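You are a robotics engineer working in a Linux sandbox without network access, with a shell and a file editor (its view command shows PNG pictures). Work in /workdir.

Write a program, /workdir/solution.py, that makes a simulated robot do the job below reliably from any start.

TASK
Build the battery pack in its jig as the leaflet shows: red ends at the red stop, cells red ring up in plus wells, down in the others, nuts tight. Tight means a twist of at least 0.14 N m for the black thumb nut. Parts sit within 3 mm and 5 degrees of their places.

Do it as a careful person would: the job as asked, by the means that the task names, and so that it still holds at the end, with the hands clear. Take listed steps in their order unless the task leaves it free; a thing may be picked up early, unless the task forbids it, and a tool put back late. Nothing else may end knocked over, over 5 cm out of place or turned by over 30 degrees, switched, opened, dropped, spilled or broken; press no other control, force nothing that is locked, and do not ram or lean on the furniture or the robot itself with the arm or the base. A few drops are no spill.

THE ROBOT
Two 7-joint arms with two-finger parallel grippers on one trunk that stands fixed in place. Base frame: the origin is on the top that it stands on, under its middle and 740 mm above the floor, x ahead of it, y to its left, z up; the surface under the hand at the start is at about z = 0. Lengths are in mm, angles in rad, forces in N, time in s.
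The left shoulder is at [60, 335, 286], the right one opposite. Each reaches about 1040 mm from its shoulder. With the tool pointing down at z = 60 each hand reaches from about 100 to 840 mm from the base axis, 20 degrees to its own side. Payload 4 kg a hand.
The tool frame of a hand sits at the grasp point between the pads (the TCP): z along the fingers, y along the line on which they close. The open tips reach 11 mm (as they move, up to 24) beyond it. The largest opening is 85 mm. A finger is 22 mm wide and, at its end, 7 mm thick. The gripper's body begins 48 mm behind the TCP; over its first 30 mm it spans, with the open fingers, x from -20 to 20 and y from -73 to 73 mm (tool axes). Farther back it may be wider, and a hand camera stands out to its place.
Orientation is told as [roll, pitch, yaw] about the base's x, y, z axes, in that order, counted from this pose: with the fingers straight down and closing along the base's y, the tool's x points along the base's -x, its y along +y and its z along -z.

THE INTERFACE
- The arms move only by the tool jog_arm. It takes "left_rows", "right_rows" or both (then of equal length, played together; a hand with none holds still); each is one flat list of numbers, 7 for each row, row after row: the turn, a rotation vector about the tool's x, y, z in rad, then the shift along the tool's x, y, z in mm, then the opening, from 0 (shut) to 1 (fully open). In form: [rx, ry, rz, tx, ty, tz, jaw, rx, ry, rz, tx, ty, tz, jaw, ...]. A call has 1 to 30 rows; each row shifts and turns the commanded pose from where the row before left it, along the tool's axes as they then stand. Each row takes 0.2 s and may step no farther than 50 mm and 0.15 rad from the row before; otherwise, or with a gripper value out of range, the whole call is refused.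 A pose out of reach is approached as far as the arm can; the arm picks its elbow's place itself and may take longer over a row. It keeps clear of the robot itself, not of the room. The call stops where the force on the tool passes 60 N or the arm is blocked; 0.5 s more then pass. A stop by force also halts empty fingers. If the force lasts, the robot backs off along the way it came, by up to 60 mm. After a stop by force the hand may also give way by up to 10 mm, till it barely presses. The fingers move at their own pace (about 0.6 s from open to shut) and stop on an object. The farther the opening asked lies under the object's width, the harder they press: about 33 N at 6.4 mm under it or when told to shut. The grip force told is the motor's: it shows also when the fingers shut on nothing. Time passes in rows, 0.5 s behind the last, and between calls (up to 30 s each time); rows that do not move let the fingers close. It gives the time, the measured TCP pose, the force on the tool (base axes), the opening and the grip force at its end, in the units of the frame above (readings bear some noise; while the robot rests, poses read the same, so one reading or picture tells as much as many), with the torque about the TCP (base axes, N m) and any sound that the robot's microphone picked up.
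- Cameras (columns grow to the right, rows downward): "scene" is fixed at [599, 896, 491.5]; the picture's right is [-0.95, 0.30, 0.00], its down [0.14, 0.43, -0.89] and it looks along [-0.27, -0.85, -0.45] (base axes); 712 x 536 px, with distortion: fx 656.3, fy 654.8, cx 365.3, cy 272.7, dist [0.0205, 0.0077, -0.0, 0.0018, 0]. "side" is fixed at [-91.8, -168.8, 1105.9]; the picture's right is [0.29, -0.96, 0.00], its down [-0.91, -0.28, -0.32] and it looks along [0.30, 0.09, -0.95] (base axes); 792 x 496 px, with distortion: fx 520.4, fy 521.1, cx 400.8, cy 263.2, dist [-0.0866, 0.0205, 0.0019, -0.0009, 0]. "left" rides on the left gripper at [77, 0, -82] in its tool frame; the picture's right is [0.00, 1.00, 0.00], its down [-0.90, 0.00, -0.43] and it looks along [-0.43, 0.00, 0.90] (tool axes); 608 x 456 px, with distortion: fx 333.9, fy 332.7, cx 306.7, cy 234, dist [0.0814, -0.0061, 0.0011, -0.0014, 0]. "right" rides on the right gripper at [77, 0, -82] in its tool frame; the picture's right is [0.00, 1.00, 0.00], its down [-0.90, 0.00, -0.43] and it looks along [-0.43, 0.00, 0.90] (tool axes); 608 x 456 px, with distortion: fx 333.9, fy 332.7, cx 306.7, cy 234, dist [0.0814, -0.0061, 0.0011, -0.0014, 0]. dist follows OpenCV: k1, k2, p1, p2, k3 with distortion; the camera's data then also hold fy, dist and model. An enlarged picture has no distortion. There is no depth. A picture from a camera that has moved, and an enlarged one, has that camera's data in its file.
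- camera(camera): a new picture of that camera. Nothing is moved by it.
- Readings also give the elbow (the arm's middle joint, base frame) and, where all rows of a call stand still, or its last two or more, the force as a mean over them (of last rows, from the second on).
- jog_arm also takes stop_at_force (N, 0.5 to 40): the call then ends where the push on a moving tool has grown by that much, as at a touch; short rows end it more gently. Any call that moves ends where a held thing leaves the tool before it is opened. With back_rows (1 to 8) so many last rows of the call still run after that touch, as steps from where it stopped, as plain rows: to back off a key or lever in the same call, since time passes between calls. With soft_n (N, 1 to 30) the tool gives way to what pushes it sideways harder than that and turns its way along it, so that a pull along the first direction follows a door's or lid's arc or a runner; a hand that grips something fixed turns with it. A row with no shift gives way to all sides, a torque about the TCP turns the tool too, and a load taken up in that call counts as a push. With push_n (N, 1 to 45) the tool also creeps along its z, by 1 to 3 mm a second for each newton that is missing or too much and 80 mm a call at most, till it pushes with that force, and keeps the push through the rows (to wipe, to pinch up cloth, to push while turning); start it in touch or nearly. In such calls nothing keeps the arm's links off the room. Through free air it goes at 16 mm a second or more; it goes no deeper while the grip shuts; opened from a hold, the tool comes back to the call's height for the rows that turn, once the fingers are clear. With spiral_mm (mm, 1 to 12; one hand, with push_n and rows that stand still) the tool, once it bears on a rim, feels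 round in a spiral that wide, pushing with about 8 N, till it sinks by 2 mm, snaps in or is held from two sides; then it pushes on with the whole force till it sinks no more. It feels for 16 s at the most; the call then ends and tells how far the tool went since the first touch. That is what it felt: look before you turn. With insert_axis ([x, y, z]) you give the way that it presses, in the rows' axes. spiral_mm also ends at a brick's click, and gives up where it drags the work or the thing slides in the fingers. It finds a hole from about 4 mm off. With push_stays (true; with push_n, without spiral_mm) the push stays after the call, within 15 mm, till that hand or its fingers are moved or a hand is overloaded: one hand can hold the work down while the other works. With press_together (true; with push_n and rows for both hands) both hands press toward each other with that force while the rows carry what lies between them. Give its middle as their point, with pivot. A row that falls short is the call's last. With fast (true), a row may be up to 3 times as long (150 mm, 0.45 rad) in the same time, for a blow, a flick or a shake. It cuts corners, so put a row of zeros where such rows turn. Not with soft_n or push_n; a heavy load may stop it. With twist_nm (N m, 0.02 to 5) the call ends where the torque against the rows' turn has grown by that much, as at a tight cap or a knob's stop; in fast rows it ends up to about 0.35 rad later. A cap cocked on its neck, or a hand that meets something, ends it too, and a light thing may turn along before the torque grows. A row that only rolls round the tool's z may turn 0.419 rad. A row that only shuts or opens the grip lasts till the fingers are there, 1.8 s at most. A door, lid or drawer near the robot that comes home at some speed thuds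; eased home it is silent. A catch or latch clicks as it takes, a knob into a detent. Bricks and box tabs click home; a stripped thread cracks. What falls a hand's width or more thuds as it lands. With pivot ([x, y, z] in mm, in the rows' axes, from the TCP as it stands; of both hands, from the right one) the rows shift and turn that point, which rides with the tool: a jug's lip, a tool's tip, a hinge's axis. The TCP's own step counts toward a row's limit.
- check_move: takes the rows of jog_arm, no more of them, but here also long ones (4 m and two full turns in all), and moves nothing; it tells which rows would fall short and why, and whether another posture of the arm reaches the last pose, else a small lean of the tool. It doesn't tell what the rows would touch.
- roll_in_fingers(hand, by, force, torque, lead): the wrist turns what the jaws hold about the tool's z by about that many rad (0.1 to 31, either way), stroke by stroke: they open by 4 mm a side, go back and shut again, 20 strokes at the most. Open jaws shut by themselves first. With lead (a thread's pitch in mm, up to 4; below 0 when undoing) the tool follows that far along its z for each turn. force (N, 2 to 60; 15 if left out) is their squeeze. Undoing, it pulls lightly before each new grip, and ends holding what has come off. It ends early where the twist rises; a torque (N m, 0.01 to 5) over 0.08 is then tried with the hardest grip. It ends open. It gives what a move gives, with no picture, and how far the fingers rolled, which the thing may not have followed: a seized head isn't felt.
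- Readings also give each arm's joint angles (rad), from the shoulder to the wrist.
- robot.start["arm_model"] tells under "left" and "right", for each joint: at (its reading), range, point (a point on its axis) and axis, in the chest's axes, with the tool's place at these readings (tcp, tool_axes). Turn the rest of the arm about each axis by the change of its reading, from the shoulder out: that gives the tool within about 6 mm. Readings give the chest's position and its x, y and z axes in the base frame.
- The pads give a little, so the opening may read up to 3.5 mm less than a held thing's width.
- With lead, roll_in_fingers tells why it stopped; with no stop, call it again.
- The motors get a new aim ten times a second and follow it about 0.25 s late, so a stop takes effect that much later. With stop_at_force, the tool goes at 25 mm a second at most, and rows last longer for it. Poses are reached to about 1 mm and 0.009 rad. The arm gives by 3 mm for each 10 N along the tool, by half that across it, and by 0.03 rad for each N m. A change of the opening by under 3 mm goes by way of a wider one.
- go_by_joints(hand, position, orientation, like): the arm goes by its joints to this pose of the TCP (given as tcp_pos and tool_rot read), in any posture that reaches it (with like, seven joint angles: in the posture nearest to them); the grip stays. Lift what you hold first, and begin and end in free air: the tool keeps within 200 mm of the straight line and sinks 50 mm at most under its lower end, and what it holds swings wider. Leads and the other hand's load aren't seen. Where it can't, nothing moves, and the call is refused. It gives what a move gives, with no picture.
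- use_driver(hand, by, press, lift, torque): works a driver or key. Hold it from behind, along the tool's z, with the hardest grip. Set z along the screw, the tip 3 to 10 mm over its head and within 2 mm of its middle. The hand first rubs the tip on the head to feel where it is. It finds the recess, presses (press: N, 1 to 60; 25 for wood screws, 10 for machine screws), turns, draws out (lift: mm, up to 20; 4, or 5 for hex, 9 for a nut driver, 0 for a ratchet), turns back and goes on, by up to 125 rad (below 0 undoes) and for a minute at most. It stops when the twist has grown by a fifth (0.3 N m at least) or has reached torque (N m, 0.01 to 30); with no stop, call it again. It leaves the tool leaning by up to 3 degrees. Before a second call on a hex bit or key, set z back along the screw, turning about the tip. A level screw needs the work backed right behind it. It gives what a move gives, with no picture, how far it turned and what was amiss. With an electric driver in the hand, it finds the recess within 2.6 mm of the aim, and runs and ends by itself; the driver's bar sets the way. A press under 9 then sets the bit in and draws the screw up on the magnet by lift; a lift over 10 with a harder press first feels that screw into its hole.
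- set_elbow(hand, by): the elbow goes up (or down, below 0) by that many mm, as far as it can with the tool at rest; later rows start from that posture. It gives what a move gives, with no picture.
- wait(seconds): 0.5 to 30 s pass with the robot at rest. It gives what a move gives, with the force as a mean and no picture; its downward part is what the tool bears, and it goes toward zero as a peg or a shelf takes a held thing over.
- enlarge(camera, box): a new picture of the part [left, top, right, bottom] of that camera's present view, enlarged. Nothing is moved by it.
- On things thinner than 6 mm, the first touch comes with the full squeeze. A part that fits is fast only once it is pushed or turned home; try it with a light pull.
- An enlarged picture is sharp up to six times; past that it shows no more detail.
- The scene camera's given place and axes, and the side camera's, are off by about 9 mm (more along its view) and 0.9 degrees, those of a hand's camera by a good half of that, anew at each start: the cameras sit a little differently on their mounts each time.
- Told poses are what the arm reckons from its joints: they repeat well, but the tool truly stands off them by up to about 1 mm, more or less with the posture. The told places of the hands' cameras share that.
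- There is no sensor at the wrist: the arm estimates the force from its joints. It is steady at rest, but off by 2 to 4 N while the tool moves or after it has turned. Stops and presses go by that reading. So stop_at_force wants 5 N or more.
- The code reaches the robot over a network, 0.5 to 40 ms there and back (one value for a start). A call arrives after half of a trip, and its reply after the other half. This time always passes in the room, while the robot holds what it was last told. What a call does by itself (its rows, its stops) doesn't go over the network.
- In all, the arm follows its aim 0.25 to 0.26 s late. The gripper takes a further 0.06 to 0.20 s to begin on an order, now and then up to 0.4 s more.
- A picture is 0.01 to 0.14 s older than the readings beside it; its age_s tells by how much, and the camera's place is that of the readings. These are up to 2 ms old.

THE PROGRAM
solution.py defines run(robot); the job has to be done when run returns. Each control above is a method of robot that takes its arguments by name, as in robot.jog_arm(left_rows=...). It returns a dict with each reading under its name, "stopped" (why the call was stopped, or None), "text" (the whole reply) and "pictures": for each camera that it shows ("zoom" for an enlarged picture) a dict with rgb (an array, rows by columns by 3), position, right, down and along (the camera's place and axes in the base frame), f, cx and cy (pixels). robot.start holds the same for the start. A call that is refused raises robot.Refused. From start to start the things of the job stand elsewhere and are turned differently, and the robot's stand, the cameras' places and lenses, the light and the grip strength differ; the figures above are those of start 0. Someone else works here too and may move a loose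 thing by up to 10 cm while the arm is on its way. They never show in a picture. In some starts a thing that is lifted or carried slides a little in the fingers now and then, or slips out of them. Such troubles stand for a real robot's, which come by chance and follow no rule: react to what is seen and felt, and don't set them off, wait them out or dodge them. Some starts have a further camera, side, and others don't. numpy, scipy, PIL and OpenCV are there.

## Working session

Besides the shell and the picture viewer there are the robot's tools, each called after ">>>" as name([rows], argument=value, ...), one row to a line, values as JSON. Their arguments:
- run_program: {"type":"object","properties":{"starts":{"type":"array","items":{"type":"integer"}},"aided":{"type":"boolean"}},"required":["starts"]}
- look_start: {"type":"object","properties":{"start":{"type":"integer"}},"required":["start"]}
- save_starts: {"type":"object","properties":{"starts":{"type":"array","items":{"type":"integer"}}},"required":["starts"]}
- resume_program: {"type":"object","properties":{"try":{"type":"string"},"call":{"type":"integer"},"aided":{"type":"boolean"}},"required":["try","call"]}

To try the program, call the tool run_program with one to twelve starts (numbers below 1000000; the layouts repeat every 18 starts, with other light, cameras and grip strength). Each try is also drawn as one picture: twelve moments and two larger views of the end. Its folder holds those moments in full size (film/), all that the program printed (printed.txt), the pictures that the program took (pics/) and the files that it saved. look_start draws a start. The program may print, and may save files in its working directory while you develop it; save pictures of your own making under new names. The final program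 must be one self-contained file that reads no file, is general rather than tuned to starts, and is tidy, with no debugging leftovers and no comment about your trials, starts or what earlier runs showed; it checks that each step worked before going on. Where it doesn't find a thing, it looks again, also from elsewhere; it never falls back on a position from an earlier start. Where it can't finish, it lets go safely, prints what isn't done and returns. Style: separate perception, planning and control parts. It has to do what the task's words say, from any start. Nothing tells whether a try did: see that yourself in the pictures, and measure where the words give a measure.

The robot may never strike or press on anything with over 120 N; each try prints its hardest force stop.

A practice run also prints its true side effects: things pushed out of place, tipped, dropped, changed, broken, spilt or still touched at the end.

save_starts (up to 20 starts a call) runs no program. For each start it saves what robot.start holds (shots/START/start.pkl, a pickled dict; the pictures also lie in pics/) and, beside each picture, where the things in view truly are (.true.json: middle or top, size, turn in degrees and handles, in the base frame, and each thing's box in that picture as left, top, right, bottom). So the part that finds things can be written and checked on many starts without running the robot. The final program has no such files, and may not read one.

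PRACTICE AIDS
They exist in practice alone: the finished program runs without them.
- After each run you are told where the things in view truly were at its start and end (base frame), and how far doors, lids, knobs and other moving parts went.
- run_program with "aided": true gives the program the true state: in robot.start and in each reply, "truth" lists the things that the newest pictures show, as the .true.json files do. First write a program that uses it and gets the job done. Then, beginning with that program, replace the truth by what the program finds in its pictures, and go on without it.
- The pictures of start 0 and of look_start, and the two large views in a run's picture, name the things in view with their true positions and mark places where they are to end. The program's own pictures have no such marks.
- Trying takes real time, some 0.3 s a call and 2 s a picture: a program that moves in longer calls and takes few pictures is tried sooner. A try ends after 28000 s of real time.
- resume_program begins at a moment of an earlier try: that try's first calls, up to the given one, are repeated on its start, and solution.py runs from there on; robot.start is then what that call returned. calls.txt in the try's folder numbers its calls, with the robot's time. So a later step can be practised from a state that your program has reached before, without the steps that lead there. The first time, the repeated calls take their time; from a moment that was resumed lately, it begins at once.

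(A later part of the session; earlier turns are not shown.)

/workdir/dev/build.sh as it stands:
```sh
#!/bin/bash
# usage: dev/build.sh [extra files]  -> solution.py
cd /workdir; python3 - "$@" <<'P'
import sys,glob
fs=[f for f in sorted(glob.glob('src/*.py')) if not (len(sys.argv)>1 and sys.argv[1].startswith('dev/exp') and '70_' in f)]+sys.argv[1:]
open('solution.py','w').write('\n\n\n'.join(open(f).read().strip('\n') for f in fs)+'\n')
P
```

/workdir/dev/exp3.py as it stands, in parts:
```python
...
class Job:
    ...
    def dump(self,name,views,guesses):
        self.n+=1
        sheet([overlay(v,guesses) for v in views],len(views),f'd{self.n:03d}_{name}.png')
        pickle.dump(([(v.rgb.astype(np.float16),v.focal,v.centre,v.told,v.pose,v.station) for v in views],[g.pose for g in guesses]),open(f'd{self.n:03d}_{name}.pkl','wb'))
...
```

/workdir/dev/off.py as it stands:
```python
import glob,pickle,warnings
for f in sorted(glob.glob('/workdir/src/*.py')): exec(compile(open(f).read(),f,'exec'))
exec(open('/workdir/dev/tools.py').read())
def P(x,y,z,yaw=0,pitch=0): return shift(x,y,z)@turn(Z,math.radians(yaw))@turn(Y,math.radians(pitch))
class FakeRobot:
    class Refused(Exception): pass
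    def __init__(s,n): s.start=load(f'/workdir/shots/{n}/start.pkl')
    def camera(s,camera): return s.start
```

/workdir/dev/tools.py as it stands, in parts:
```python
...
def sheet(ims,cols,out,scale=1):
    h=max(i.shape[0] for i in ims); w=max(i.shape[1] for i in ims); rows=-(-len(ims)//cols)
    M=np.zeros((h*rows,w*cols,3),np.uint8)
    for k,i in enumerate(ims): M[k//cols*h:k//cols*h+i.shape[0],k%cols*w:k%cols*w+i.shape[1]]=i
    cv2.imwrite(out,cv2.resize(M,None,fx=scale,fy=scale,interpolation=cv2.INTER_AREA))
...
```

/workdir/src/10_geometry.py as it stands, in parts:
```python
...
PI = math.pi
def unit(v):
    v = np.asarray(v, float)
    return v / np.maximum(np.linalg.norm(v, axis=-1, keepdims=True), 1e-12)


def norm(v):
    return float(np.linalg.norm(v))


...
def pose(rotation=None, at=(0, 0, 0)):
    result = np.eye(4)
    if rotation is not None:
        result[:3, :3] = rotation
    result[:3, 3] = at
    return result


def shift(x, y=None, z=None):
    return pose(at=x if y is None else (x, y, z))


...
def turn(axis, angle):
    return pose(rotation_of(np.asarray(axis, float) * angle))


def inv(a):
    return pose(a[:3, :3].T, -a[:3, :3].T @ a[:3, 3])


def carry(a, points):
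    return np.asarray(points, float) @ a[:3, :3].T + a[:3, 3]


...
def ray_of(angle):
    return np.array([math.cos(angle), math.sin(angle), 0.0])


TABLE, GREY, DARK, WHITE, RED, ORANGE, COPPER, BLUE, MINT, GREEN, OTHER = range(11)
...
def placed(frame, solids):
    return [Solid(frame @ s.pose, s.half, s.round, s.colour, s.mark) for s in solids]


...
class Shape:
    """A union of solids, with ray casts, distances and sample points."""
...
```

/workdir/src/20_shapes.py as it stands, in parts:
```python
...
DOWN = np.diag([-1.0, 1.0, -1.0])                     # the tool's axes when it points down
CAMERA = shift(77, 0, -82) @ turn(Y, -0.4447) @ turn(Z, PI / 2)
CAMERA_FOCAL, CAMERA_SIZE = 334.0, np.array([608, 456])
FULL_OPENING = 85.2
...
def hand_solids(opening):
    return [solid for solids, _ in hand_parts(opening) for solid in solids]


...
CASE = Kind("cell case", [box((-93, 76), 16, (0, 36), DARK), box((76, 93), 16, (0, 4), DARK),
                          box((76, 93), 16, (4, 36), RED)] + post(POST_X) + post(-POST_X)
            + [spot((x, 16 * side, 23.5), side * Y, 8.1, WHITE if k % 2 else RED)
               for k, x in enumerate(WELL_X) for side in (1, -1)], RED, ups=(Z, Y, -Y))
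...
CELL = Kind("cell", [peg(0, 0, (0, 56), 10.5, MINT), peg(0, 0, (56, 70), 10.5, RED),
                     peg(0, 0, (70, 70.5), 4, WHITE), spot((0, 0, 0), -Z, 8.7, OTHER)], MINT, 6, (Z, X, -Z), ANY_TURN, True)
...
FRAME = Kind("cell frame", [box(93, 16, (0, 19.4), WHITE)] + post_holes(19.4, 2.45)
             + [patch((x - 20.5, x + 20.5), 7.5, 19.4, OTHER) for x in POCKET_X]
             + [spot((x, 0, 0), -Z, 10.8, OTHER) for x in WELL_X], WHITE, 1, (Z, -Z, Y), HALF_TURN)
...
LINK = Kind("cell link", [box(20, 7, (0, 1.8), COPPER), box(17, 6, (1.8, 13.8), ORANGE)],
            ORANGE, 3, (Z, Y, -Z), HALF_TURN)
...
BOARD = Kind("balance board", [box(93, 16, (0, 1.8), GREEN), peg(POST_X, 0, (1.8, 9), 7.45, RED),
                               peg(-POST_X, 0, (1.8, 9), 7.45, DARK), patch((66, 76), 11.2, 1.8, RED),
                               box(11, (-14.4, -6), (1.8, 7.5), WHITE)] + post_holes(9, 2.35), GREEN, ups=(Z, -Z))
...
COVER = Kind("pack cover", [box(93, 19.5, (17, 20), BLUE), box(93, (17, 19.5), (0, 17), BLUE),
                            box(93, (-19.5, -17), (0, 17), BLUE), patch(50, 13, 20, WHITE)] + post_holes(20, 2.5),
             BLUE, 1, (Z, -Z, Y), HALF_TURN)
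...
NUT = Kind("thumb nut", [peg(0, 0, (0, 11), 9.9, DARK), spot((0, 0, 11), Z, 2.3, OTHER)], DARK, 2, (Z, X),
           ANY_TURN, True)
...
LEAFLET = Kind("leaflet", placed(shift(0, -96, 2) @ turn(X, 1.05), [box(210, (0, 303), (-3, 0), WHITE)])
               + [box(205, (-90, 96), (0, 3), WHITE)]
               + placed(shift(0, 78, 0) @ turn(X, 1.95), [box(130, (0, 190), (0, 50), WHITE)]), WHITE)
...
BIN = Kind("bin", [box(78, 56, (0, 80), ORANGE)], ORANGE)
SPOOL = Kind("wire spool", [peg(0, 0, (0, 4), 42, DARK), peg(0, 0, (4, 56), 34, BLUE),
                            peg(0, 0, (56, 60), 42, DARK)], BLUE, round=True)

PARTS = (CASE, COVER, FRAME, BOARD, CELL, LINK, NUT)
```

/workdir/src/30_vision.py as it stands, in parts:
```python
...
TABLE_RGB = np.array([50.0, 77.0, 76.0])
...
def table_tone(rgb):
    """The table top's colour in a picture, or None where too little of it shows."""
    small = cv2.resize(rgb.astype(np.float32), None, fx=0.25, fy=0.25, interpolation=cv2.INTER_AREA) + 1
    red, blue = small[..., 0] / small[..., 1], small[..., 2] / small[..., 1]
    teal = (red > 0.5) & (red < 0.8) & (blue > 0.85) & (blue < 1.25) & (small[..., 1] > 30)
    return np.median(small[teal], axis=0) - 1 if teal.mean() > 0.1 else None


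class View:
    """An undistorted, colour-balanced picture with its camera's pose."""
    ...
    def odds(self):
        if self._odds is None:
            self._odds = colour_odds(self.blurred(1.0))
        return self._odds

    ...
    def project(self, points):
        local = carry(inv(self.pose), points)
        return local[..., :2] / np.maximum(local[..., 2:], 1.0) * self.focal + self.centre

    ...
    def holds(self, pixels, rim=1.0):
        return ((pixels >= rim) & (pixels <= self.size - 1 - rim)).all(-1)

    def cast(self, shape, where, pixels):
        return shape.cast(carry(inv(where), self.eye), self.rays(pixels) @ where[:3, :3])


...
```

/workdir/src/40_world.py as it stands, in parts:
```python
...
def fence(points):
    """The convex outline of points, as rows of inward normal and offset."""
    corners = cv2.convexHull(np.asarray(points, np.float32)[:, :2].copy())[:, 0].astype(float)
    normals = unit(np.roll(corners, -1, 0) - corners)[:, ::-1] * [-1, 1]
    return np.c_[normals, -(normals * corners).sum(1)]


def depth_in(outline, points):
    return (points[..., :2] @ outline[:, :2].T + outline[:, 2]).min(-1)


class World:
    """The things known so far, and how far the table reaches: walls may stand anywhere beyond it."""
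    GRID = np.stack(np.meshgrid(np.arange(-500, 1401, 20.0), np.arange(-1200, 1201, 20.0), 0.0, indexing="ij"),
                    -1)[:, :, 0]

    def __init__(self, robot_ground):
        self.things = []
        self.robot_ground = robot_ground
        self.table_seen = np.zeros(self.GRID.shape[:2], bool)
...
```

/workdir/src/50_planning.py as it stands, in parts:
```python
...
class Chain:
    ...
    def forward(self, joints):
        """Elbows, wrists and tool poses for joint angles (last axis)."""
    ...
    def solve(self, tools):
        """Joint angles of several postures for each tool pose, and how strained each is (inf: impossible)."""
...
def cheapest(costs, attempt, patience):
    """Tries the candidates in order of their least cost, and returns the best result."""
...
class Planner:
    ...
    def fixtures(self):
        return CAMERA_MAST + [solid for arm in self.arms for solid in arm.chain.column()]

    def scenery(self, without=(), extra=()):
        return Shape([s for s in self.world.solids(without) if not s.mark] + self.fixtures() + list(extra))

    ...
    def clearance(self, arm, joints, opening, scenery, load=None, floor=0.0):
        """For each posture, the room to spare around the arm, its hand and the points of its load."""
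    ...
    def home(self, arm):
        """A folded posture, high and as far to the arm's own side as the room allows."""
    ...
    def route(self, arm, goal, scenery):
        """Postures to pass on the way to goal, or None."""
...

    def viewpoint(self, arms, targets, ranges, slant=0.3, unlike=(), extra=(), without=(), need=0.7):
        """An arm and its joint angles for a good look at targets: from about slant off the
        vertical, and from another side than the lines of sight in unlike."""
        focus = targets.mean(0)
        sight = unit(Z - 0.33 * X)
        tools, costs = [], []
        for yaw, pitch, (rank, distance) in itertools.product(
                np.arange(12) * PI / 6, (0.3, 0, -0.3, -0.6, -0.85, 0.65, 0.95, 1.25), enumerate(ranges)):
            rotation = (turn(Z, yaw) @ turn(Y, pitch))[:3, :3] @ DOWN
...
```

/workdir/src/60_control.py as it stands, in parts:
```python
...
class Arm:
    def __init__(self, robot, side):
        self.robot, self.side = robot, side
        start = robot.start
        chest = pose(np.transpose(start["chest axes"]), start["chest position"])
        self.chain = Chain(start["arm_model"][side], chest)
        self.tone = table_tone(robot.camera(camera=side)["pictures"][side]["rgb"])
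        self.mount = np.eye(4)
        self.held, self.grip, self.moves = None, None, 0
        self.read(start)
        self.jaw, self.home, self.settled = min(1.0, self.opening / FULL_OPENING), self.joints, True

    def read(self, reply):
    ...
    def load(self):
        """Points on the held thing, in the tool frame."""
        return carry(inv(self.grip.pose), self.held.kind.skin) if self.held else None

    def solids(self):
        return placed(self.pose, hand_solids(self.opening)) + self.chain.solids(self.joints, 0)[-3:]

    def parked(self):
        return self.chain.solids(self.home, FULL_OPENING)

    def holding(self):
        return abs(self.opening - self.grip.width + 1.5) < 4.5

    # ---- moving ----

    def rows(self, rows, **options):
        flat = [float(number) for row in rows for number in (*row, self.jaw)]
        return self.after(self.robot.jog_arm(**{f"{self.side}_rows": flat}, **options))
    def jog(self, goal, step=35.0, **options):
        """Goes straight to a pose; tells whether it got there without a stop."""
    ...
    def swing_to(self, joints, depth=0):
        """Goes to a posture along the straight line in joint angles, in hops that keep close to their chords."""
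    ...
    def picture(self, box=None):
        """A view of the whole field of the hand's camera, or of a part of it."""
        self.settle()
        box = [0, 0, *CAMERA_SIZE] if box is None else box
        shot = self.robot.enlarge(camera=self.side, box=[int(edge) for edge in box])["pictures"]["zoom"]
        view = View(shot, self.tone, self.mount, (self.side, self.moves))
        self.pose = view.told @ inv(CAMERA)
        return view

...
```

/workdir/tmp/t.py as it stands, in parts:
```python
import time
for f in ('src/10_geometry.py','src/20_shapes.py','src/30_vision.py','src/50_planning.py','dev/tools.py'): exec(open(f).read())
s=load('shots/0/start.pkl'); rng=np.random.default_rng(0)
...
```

```bash
cd /workdir && python3 - <<'P'
s=open('src/40_world.py').read()
a=s.index('class World:')
s=s[:a]+'''def in_sight(camera, points, screen=None):
    """Which points on the table a hand's camera at that pose shows well."""
    local, ways = carry(inv(camera), points), points - camera[:3, 3]
    ranges = np.linalg.norm(ways, axis=1)
    good = (np.abs(local[:, :2]) * CAMERA_FOCAL < local[:, 2:] * (CAMERA_SIZE / 2 - 45)).all(1)
    good &= -ways[:, 2] > 0.68 * ranges
    if screen is not None:
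        good[good] = screen.cast(camera[:3, 3], unit(ways[good]), 8.0)[0] > ranges[good] - 45
    return good


class World:
    """The things known so far, and how far the table reaches: walls may stand anywhere beyond it."""
    SHEET = (96, 121)
    GRID = np.c_[np.indices(SHEET).reshape(2, -1).T * 20.0 - (500, 1200), np.zeros(math.prod(SHEET))]

    def __init__(self, robot_ground):
        self.things = []
        self.robot_ground = robot_ground
        self.table_seen, self.glimpsed, self.searched = np.zeros((3, len(self.GRID)), bool)
        self.table = self.room = fence(robot_ground)

    def of(self, kind):
        return [thing for thing in self.things if thing.kind is kind]

    def loose(self, kind=None):
        return [t for t in self.things if t.kind in PARTS and not t.seated and kind in (None, t.kind)]

    @property
    def floor(self):
        """Until the tall leaflet is found, the arms stay above its height."""
        return 0.0 if self.of(LEAFLET) else 285.0

    def solids(self, without=()):
        return [s for thing in self.things if thing not in without for s in placed(thing.pose, thing.kind.solids)]

    def inside(self, points):
        return depth_in(self.room, points) + 20

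    def table_points(self, rim=0.0):
        return self.GRID[depth_in(self.table, self.GRID) > rim]

    def unsearched(self):
        """Points of the table, and of the unknown around it, that no picture has shown well yet."""
        depth = depth_in(self.table, self.GRID)
        return self.GRID[~self.searched & ((depth > 0) | (depth > -150) & ~self.glimpsed)]

    def chart(self, view):
        """Notes what a view shows of the table top, and widens the known room by it."""
        screen = Shape(view.robot + [s for t in self.things if t.kind in TALL for s in placed(t.pose, t.kind.solids)])
        self.searched |= in_sight(view.pose, self.GRID, screen)
        pixels, ways = view.project(self.GRID), unit(self.GRID - view.eye)
        shown = view.holds(pixels, 3) & (ways[:, 2] < -0.35) & (ways @ view.pose[:3, 2] > 0)
        shown[shown] = np.isinf(screen.cast(view.eye, ways[shown], 8.0)[0])
        self.glimpsed |= shown & (ways[:, 2] < -0.5)
        columns, rows = np.round(pixels[shown]).astype(int).T
        top = cv2.erode((view.odds[..., TABLE] > 0.6).astype(np.uint8), np.ones((3, 3), np.uint8))
        self.table_seen[shown] |= top[rows, columns] > 0
        solid = cv2.morphologyEx(self.table_seen.reshape(self.SHEET).astype(np.uint8), cv2.MORPH_OPEN, np.ones((2, 2)))
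        _, labels, stats, _ = cv2.connectedComponentsWithStats(solid)
        points = self.GRID[((labels > 0) & (stats[labels, cv2.CC_STAT_AREA] > 25)).ravel()]
        if len(points):
            self.table, self.room = fence(points), fence(np.vstack([points, self.robot_ground]))
'''
open('src/40_world.py','w').write(s)
s=open('src/20_shapes.py').read()
s=s.replace("PARTS = (CASE, COVER, FRAME, BOARD, CELL, LINK, NUT)","PARTS = (CASE, COVER, FRAME, BOARD, CELL, LINK, NUT)\nTALL = (LEAFLET, BIN, SPOOL)")
open('src/20_shapes.py','w').write(s)
s=open('src/50_planning.py').read()
s=s.replace('''    def viewpoint(self''','''    def lookout(self, spots, least):
        """An arm and its joint angles for a picture from high up of at least so many spots, or None."""
        options = []
        for arm in self.arms:
            side = np.sign(arm.chain.shoulder[1])
            tools = []
            for bearing, radius, yaw, pitch in itertools.product(
                    side * np.radians(np.arange(-90, 136, 15)), (280, 410, 540), (PI, PI / 2, -PI / 2), (0, 0.45, 0.85)):
                rotation = (turn(Z, bearing + yaw) @ turn(Y, pitch))[:3, :3] @ DOWN
                eye = arm.chain.shoulder * [1, 1, 0] + radius * ray_of(bearing) + 470 * Z
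                tools.append(pose(rotation, eye - rotation @ CAMERA[:3, 3]))
            joints, strain = arm.chain.solve(np.array(tools))
            effort = 0.1 * strain + 0.05 * np.abs(joints - arm.joints).sum(-1)
            options += [(arm, tool, angles[cost.argmin()], cost.min())
                        for tool, angles, cost in zip(tools, joints, effort) if cost.min() < np.inf]
        counts = np.array([in_sight(tool @ CAMERA, spots).sum() for _, tool, _, _ in options])
        sceneries = {arm: self.scenery(extra=self.other(arm).parked()) for arm in self.arms}
        screens = [s for t in self.world.things if t.kind in TALL for s in placed(t.pose, t.kind.solids)]

        def attempt(index):
            arm, tool, joints, _ = options[index]
            if self.clearance(arm, joints, FULL_OPENING, sceneries[arm], None, 285.0)[0] < 12:
                return None
            screen = Shape(screens + self.fixtures() + arm.chain.solids(joints, FULL_OPENING)
                           + self.other(arm).solids())
            count = in_sight(tool @ CAMERA, spots, screen).sum()
            return count >= least and (math.log(counts[index] / count), (arm, joints))

        costs = np.array([option[3] for option in options]) - np.log(np.maximum(counts, 1))
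        return cheapest(np.where(counts >= least, costs, np.inf), attempt, 400)

    def viewpoint(self''')
open('src/50_planning.py','w').write(s)
s=open('src/60_control.py').read()
s=s.replace('''        self.tone = table_tone(robot.camera(camera=side)["pictures"][side]["rgb"])
        self.mount = np.eye(4)
''','''        self.tones, self.mount = [], np.eye(4)
''')
s=s.replace('''        box = [0, 0, *CAMERA_SIZE] if box is None else box
        shot = self.robot.enlarge(camera=self.side, box=[int(edge) for edge in box])["pictures"]["zoom"]
        view = View(shot, self.tone, self.mount, (self.side, self.moves))
''','''        edges = [int(edge) for edge in ((0, 0, *CAMERA_SIZE) if box is None else box)]
        shot = self.robot.enlarge(camera=self.side, box=edges)["pictures"]["zoom"]
        if box is None and len(self.tones) < 9 and (tone := table_tone(shot["rgb"])) is not None:
            self.tones.append(tone)
        view = View(shot, np.median(self.tones or [TABLE_RGB], axis=0), self.mount, (self.side, self.moves))
''')
s=s.replace('''    def solids(self):
        return placed(self.pose, hand_solids(self.opening)) + self.chain.solids(self.joints, 0)[-3:]
''','''    def solids(self):
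        return placed(self.pose, hand_solids(self.opening)) + self.chain.solids(self.joints, 0)[-3:]

    def cargo(self):
        return placed(self.pose @ inv(self.grip.pose), self.held.kind.solids) if self.held else []

    def ground(self):
        """Points over which the room is surely free: under the arm, and round its shoulder."""
        elbow, wrist, tool = self.chain.forward(self.joints)
        rings = ((self.chain.shoulder, 125), (self.chain.shoulder * [1, 0, 1] - 200 * X, 100), (elbow, 70),
                 (wrist, 90), (tool[:3, 3], 125))
        return np.array([middle + radius * ray_of(k * PI / 6) for middle, radius in rings for k in range(12)])
''')
open('src/60_control.py','w').write(s)
P
cat > dev/exp4.py <<'P'
exec(open('/workdir/dev/tools.py').read())
def log(*a): print(*a,file=open('log.txt','a'))
def run(robot):
    arms=[Arm(robot,s) for s in ('left','right')]
    W=World(np.vstack([a.ground() for a in arms])); plan=Planner(W,arms); out=[]
    real=robot.enlarge; shots=[]
    class R:
        def __getattr__(s,k): return getattr(robot,k)
        def enlarge(s,**k): r=real(**k); shots.append(r['pictures']['zoom']); return r
    for a in arms: a.robot=R()
    def shot(arm,fingers):
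        v=arm.picture(); v.robot=[s for a in arms for s in a.solids()]+plan.fixtures(); W.chart(v)
        rec=dict(side=arm.side,shot=shots[-1],state=[(a.pose,a.joints,a.opening) for a in arms],fingers=[])
        if fingers:
            for b in ([0,290,221,456],[387,290,608,456]): arm.picture(b); rec['fingers'].append(shots[-1])
        out.append(rec)
    def travel(arm,joints,stay=False):
        other=plan.other(arm)
        if np.abs(joints-arm.joints).max()<.02: return True
        ways=plan.route(arm,joints,plan.scenery(extra=other.solids()))
        if not stay and np.abs(other.joints-other.home).max()>.05 and (ways is None or len(ways)>1 or plan.clearance(arm,joints,arm.opening,Shape(other.solids()))[0]<35):
            travel(other,other.home,True); ways=plan.route(arm,joints,plan.scenery(extra=other.solids()))
        log('travel',arm.side,None if ways is None else len(ways),arm.chain.forward(joints)[2][:3,3].round(),joints.round(2))
        if ways is None: return False
        for w in ways:
            if not arm.swing_to(w): log(arm.reply['text']); return False
        return True
    for a in arms: a.jog(shift(0,0,max(0,390-a.pose[2,3]))@a.pose)
    for a in arms: shot(a,True)
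    for k in range(16):
        for a in arms: a.home=plan.home(a)
        spots=W.unsearched(); spots=spots[np.min([np.linalg.norm((spots-a.chain.shoulder)[:,:2],axis=1) for a in arms],0)<950]
        t=time.process_time(); found=plan.lookout(spots,25); log('spots',len(spots),'%.1fs'%(time.process_time()-t))
        if not found: break
        if not travel(*found): W.searched|=in_sight(found[0].chain.forward(found[1])[2]@CAMERA,W.GRID); continue
        shot(found[0],sum(r['side']==found[0].side for r in out)<3)
    pickle.dump(dict(views=out,start={k:v for k,v in robot.start.items() if k!='pictures'},table=W.table,seen=W.table_seen,searched=W.searched,ground=W.robot_ground),open('survey.pkl','wb'))
P
dev/build.sh dev/exp4.py; df -h /workdir | tail -1
```

```text
/dev/vda        252G  2.7G   79G   4% /
```

>>> run_program(starts=[5,6])

```text
start 5: the program ran to its end; ended at 96 s after 58 calls; force stops 0; side effects: none; picture: runs/011_start5/film.png
truly, at the start (base frame, mm): cell case middle [832.0, 208.0, 59.0], turned 37.0 degrees; white cell frame middle [795.0, 83.0, 15.0], turned -5.0 degrees; green balance board middle [789.0, 11.0, 23.0], turned 175.0 degrees; blue pack cover middle [548.0, -97.0, 10.0], turned 175.0 degrees; red-ringed cell middle [128.0, 21.0, 41.0], turned 2.0 degrees; red-ringed cell middle [189.0, 1.0, 41.0], turned 16.0 degrees; red-ringed cell middle [269.0, -8.0, 41.0], turned -118.0 degrees; red-ringed cell middle [161.0, 167.0, 35.0], turned 54.0 degrees; red-ringed cell middle [170.0, 68.0, 41.0], turned 16.0 degrees; red-ringed cell middle [242.0, 194.0, 35.0], turned -107.0 degrees; orange cell link middle [70.0, 247.0, 7.0], turned -50.0 degrees; orange cell link middle [289.0, -171.0, 10.0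], turned 127.0 degrees; orange cell link middle [550.0, 146.0, 7.0], turned 116.0 degrees; black thumb nut middle [113.0, -74.0, 12.0], turned -137.0 degrees; black thumb nut middle [206.0, -82.0, 12.0], turned 41.0 degrees; leaflet middle [503.0, 343.0, 133.0], turned 9.0 degrees
truly, at the end (base frame, mm): cell case middle [832.0, 208.0, 59.0], turned 37.0 degrees; white cell frame middle [795.0, 83.0, 15.0], turned -5.0 degrees; green balance board middle [789.0, 11.0, 23.0], turned 175.0 degrees; blue pack cover middle [548.0, -97.0, 10.0], turned 175.0 degrees; red-ringed cell middle [128.0, 21.0, 41.0], turned 2.0 degrees; red-ringed cell middle [189.0, 1.0, 41.0], turned 16.0 degrees; red-ringed cell middle [269.0, -8.0, 41.0], turned -118.0 degrees; red-ringed cell middle [161.0, 167.0, 35.0], turned 54.0 degrees; red-ringed cell middle [170.0, 68.0, 41.0], turned 16.0 degrees; red-ringed cell middle [242.0, 194.0, 35.0], turned -107.0 degrees; orange cell link middle [70.0, 247.0, 7.0], turned -50.0 degrees; orange cell link middle [289.0, -171.0, 10.0], turned 127.0 degrees; orange cell link middle [550.0, 146.0, 7.0], turned 116.0 degrees; black thumb nut middle [113.0, -74.0, 12.0], turned -137.0 degrees; black thumb nut middle [206.0, -82.0, 12.0], turned 41.0 degrees; leaflet middle [503.0, 343.0, 133.0], turned 9.0 degrees

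start 6: the program ran to its end; ended at 90 s after 55 calls; force stops 0; side effects: none; picture: runs/011_start6/film.png
truly, at the start (base frame, mm): cell case middle [685.0, -435.0, 59.0], turned -105.0 degrees; white cell frame middle [445.0, -217.0, 17.0], turned -131.0 degrees; green balance board middle [491.0, -478.0, 23.0], turned 117.0 degrees; blue pack cover middle [429.0, -607.0, 13.0], turned -63.0 degrees; red-ringed cell middle [78.0, 145.0, 35.0], turned 38.0 degrees; red-ringed cell middle [162.0, 2.0, 41.0], turned -33.0 degrees; red-ringed cell middle [237.0, -48.0, 41.0], turned -14.0 degrees; red-ringed cell middle [104.0, 179.0, 35.0], turned -25.0 degrees; red-ringed cell middle [312.0, 100.0, 41.0], turned -45.0 degrees; red-ringed cell middle [323.0, 48.0, 41.0], turned 47.0 degrees; orange cell link middle [198.0, -238.0, 7.0], turned 78.0 degrees; orange cell link middle [495.0, -60.0, 7.0], turned -129.0 degrees; orange cell link middle [351.0, 128.0, 11.0], turned 84.0 degrees; black thumb nut middle [68.0, 43.0, 6.0], turned 56.0 degrees; black thumb nut middle [116.0, -23.0, 12.0], turned -59.0 degrees; leaflet middle [642.0, 12.0, 133.0], turned -44.0 degrees
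truly, at the end (base frame, mm): cell case middle [685.0, -435.0, 59.0], turned -105.0 degrees; white cell frame middle [445.0, -217.0, 17.0], turned -131.0 degrees; green balance board middle [491.0, -478.0, 23.0], turned 117.0 degrees; blue pack cover middle [429.0, -607.0, 13.0], turned -63.0 degrees; red-ringed cell middle [78.0, 145.0, 35.0], turned 38.0 degrees; red-ringed cell middle [162.0, 2.0, 41.0], turned -33.0 degrees; red-ringed cell middle [237.0, -48.0, 41.0], turned -14.0 degrees; red-ringed cell middle [104.0, 179.0, 35.0], turned -25.0 degrees; red-ringed cell middle [312.0, 100.0, 41.0], turned -45.0 degrees; red-ringed cell middle [323.0, 48.0, 41.0], turned 47.0 degrees; orange cell link middle [198.0, -238.0, 7.0], turned 78.0 degrees; orange cell link middle [495.0, -60.0, 7.0], turned -129.0 degrees; orange cell link middle [351.0, 128.0, 11.0], turned 84.0 degrees; black thumb nut middle [68.0, 43.0, 6.0], turned 56.0 degrees; black thumb nut middle [116.0, -23.0, 12.0], turned -59.0 degrees; leaflet middle [642.0, 12.0, 133.0], turned -44.0 degrees
```

```bash
cd /workdir && cat runs/011_start5/log.txt | cut -c1-110; cat > dev/v_survey.py <<'P'
exec(open('dev/off.py').read())
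d=load(sys.argv[1]+'/survey.pkl'); ims=[r['shot']['rgb'][:,:,::-1].copy() for r in d['views']]
G=World.GRID; m=np.zeros((len(G),3),np.uint8); m[depth_in(d['table'],G)>0]=(60,60,60); m[d['seen'],1]=200; m[d['searched'],2]=150; m[depth_in(fence(d['ground']),G)>0,0]=255
ims.append(cv2.resize(m.reshape(*World.SHEET,3)[::-1,::-1],(608,454),interpolation=0)); sheet(ims,5,'tmp/a.png',.6)
P
python3 dev/v_survey.py runs/011_start5
```

```text
spots 710 0.2s
travel left 1 [240. -46. 388.] [ 0.42  0.44 -1.15  1.29  0.4   1.66  1.38]
spots 950 0.2s
travel right 1 [321. 143. 358.] [ 0.5   0.73 -0.35  1.   -0.59  1.67  1.83]
spots 987 0.3s
travel right 1 [ 385. -273.  400.] [ 0.17  0.04 -0.    1.52  0.    1.58  0.  ]
travel left 1 [ 321. -143.  358.] [ 0.25  0.94 -1.15  0.98 -0.02  1.56  1.49]
spots 734 0.2s
travel right 1 [ 385. -273.  400.] [ 0.17  0.04 -0.    1.52  0.    1.58  0.  ]
travel left 3 [611. 330. 358.] [-0.    0.09  0.    1.95 -0.01  0.25  0.01]
spots 498 0.1s
travel right 1 [ 592. -187.  358.] [ 0.26  0.09 -0.    1.95 -0.01  0.25  0.01]
spots 357 0.5s
travel right 1 [ 390. -330.  400.] [-0.    0.04 -0.    1.52  0.    1.58  0.  ]
travel left 3 [319. 441. 363.] [ 0.01  0.05  0.    1.73  0.38  1.6  -2.14]
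spots 366 0.6s
travel left 1 [385. 387. 400.] [-0.18  0.04  0.    1.52  0.    1.58  0.  ]
travel right 1 [ 263. -330.  388.] [-0.01 -0.27 -0.    1.82  0.    1.59  0.01]
spots 303 0.4s
travel right 1 [ 49.  80. 358.] [ 1.07  0.42 -0.    1.5  -0.73  1.68  2.16]
spots 225 0.4s
travel right 1 [ 390. -330.  400.] [-0.    0.04 -0.    1.52  0.    1.58  0.  ]
travel left 1 [ 49. -80. 358.] [ 1.07  0.42  0.    1.5  -0.73  1.68  2.16]
spots 184 0.5s
travel left 1 [602. 264. 388.] [0.12 0.6  0.   0.76 0.   1.78 1.71]
spots 159 0.7s
```

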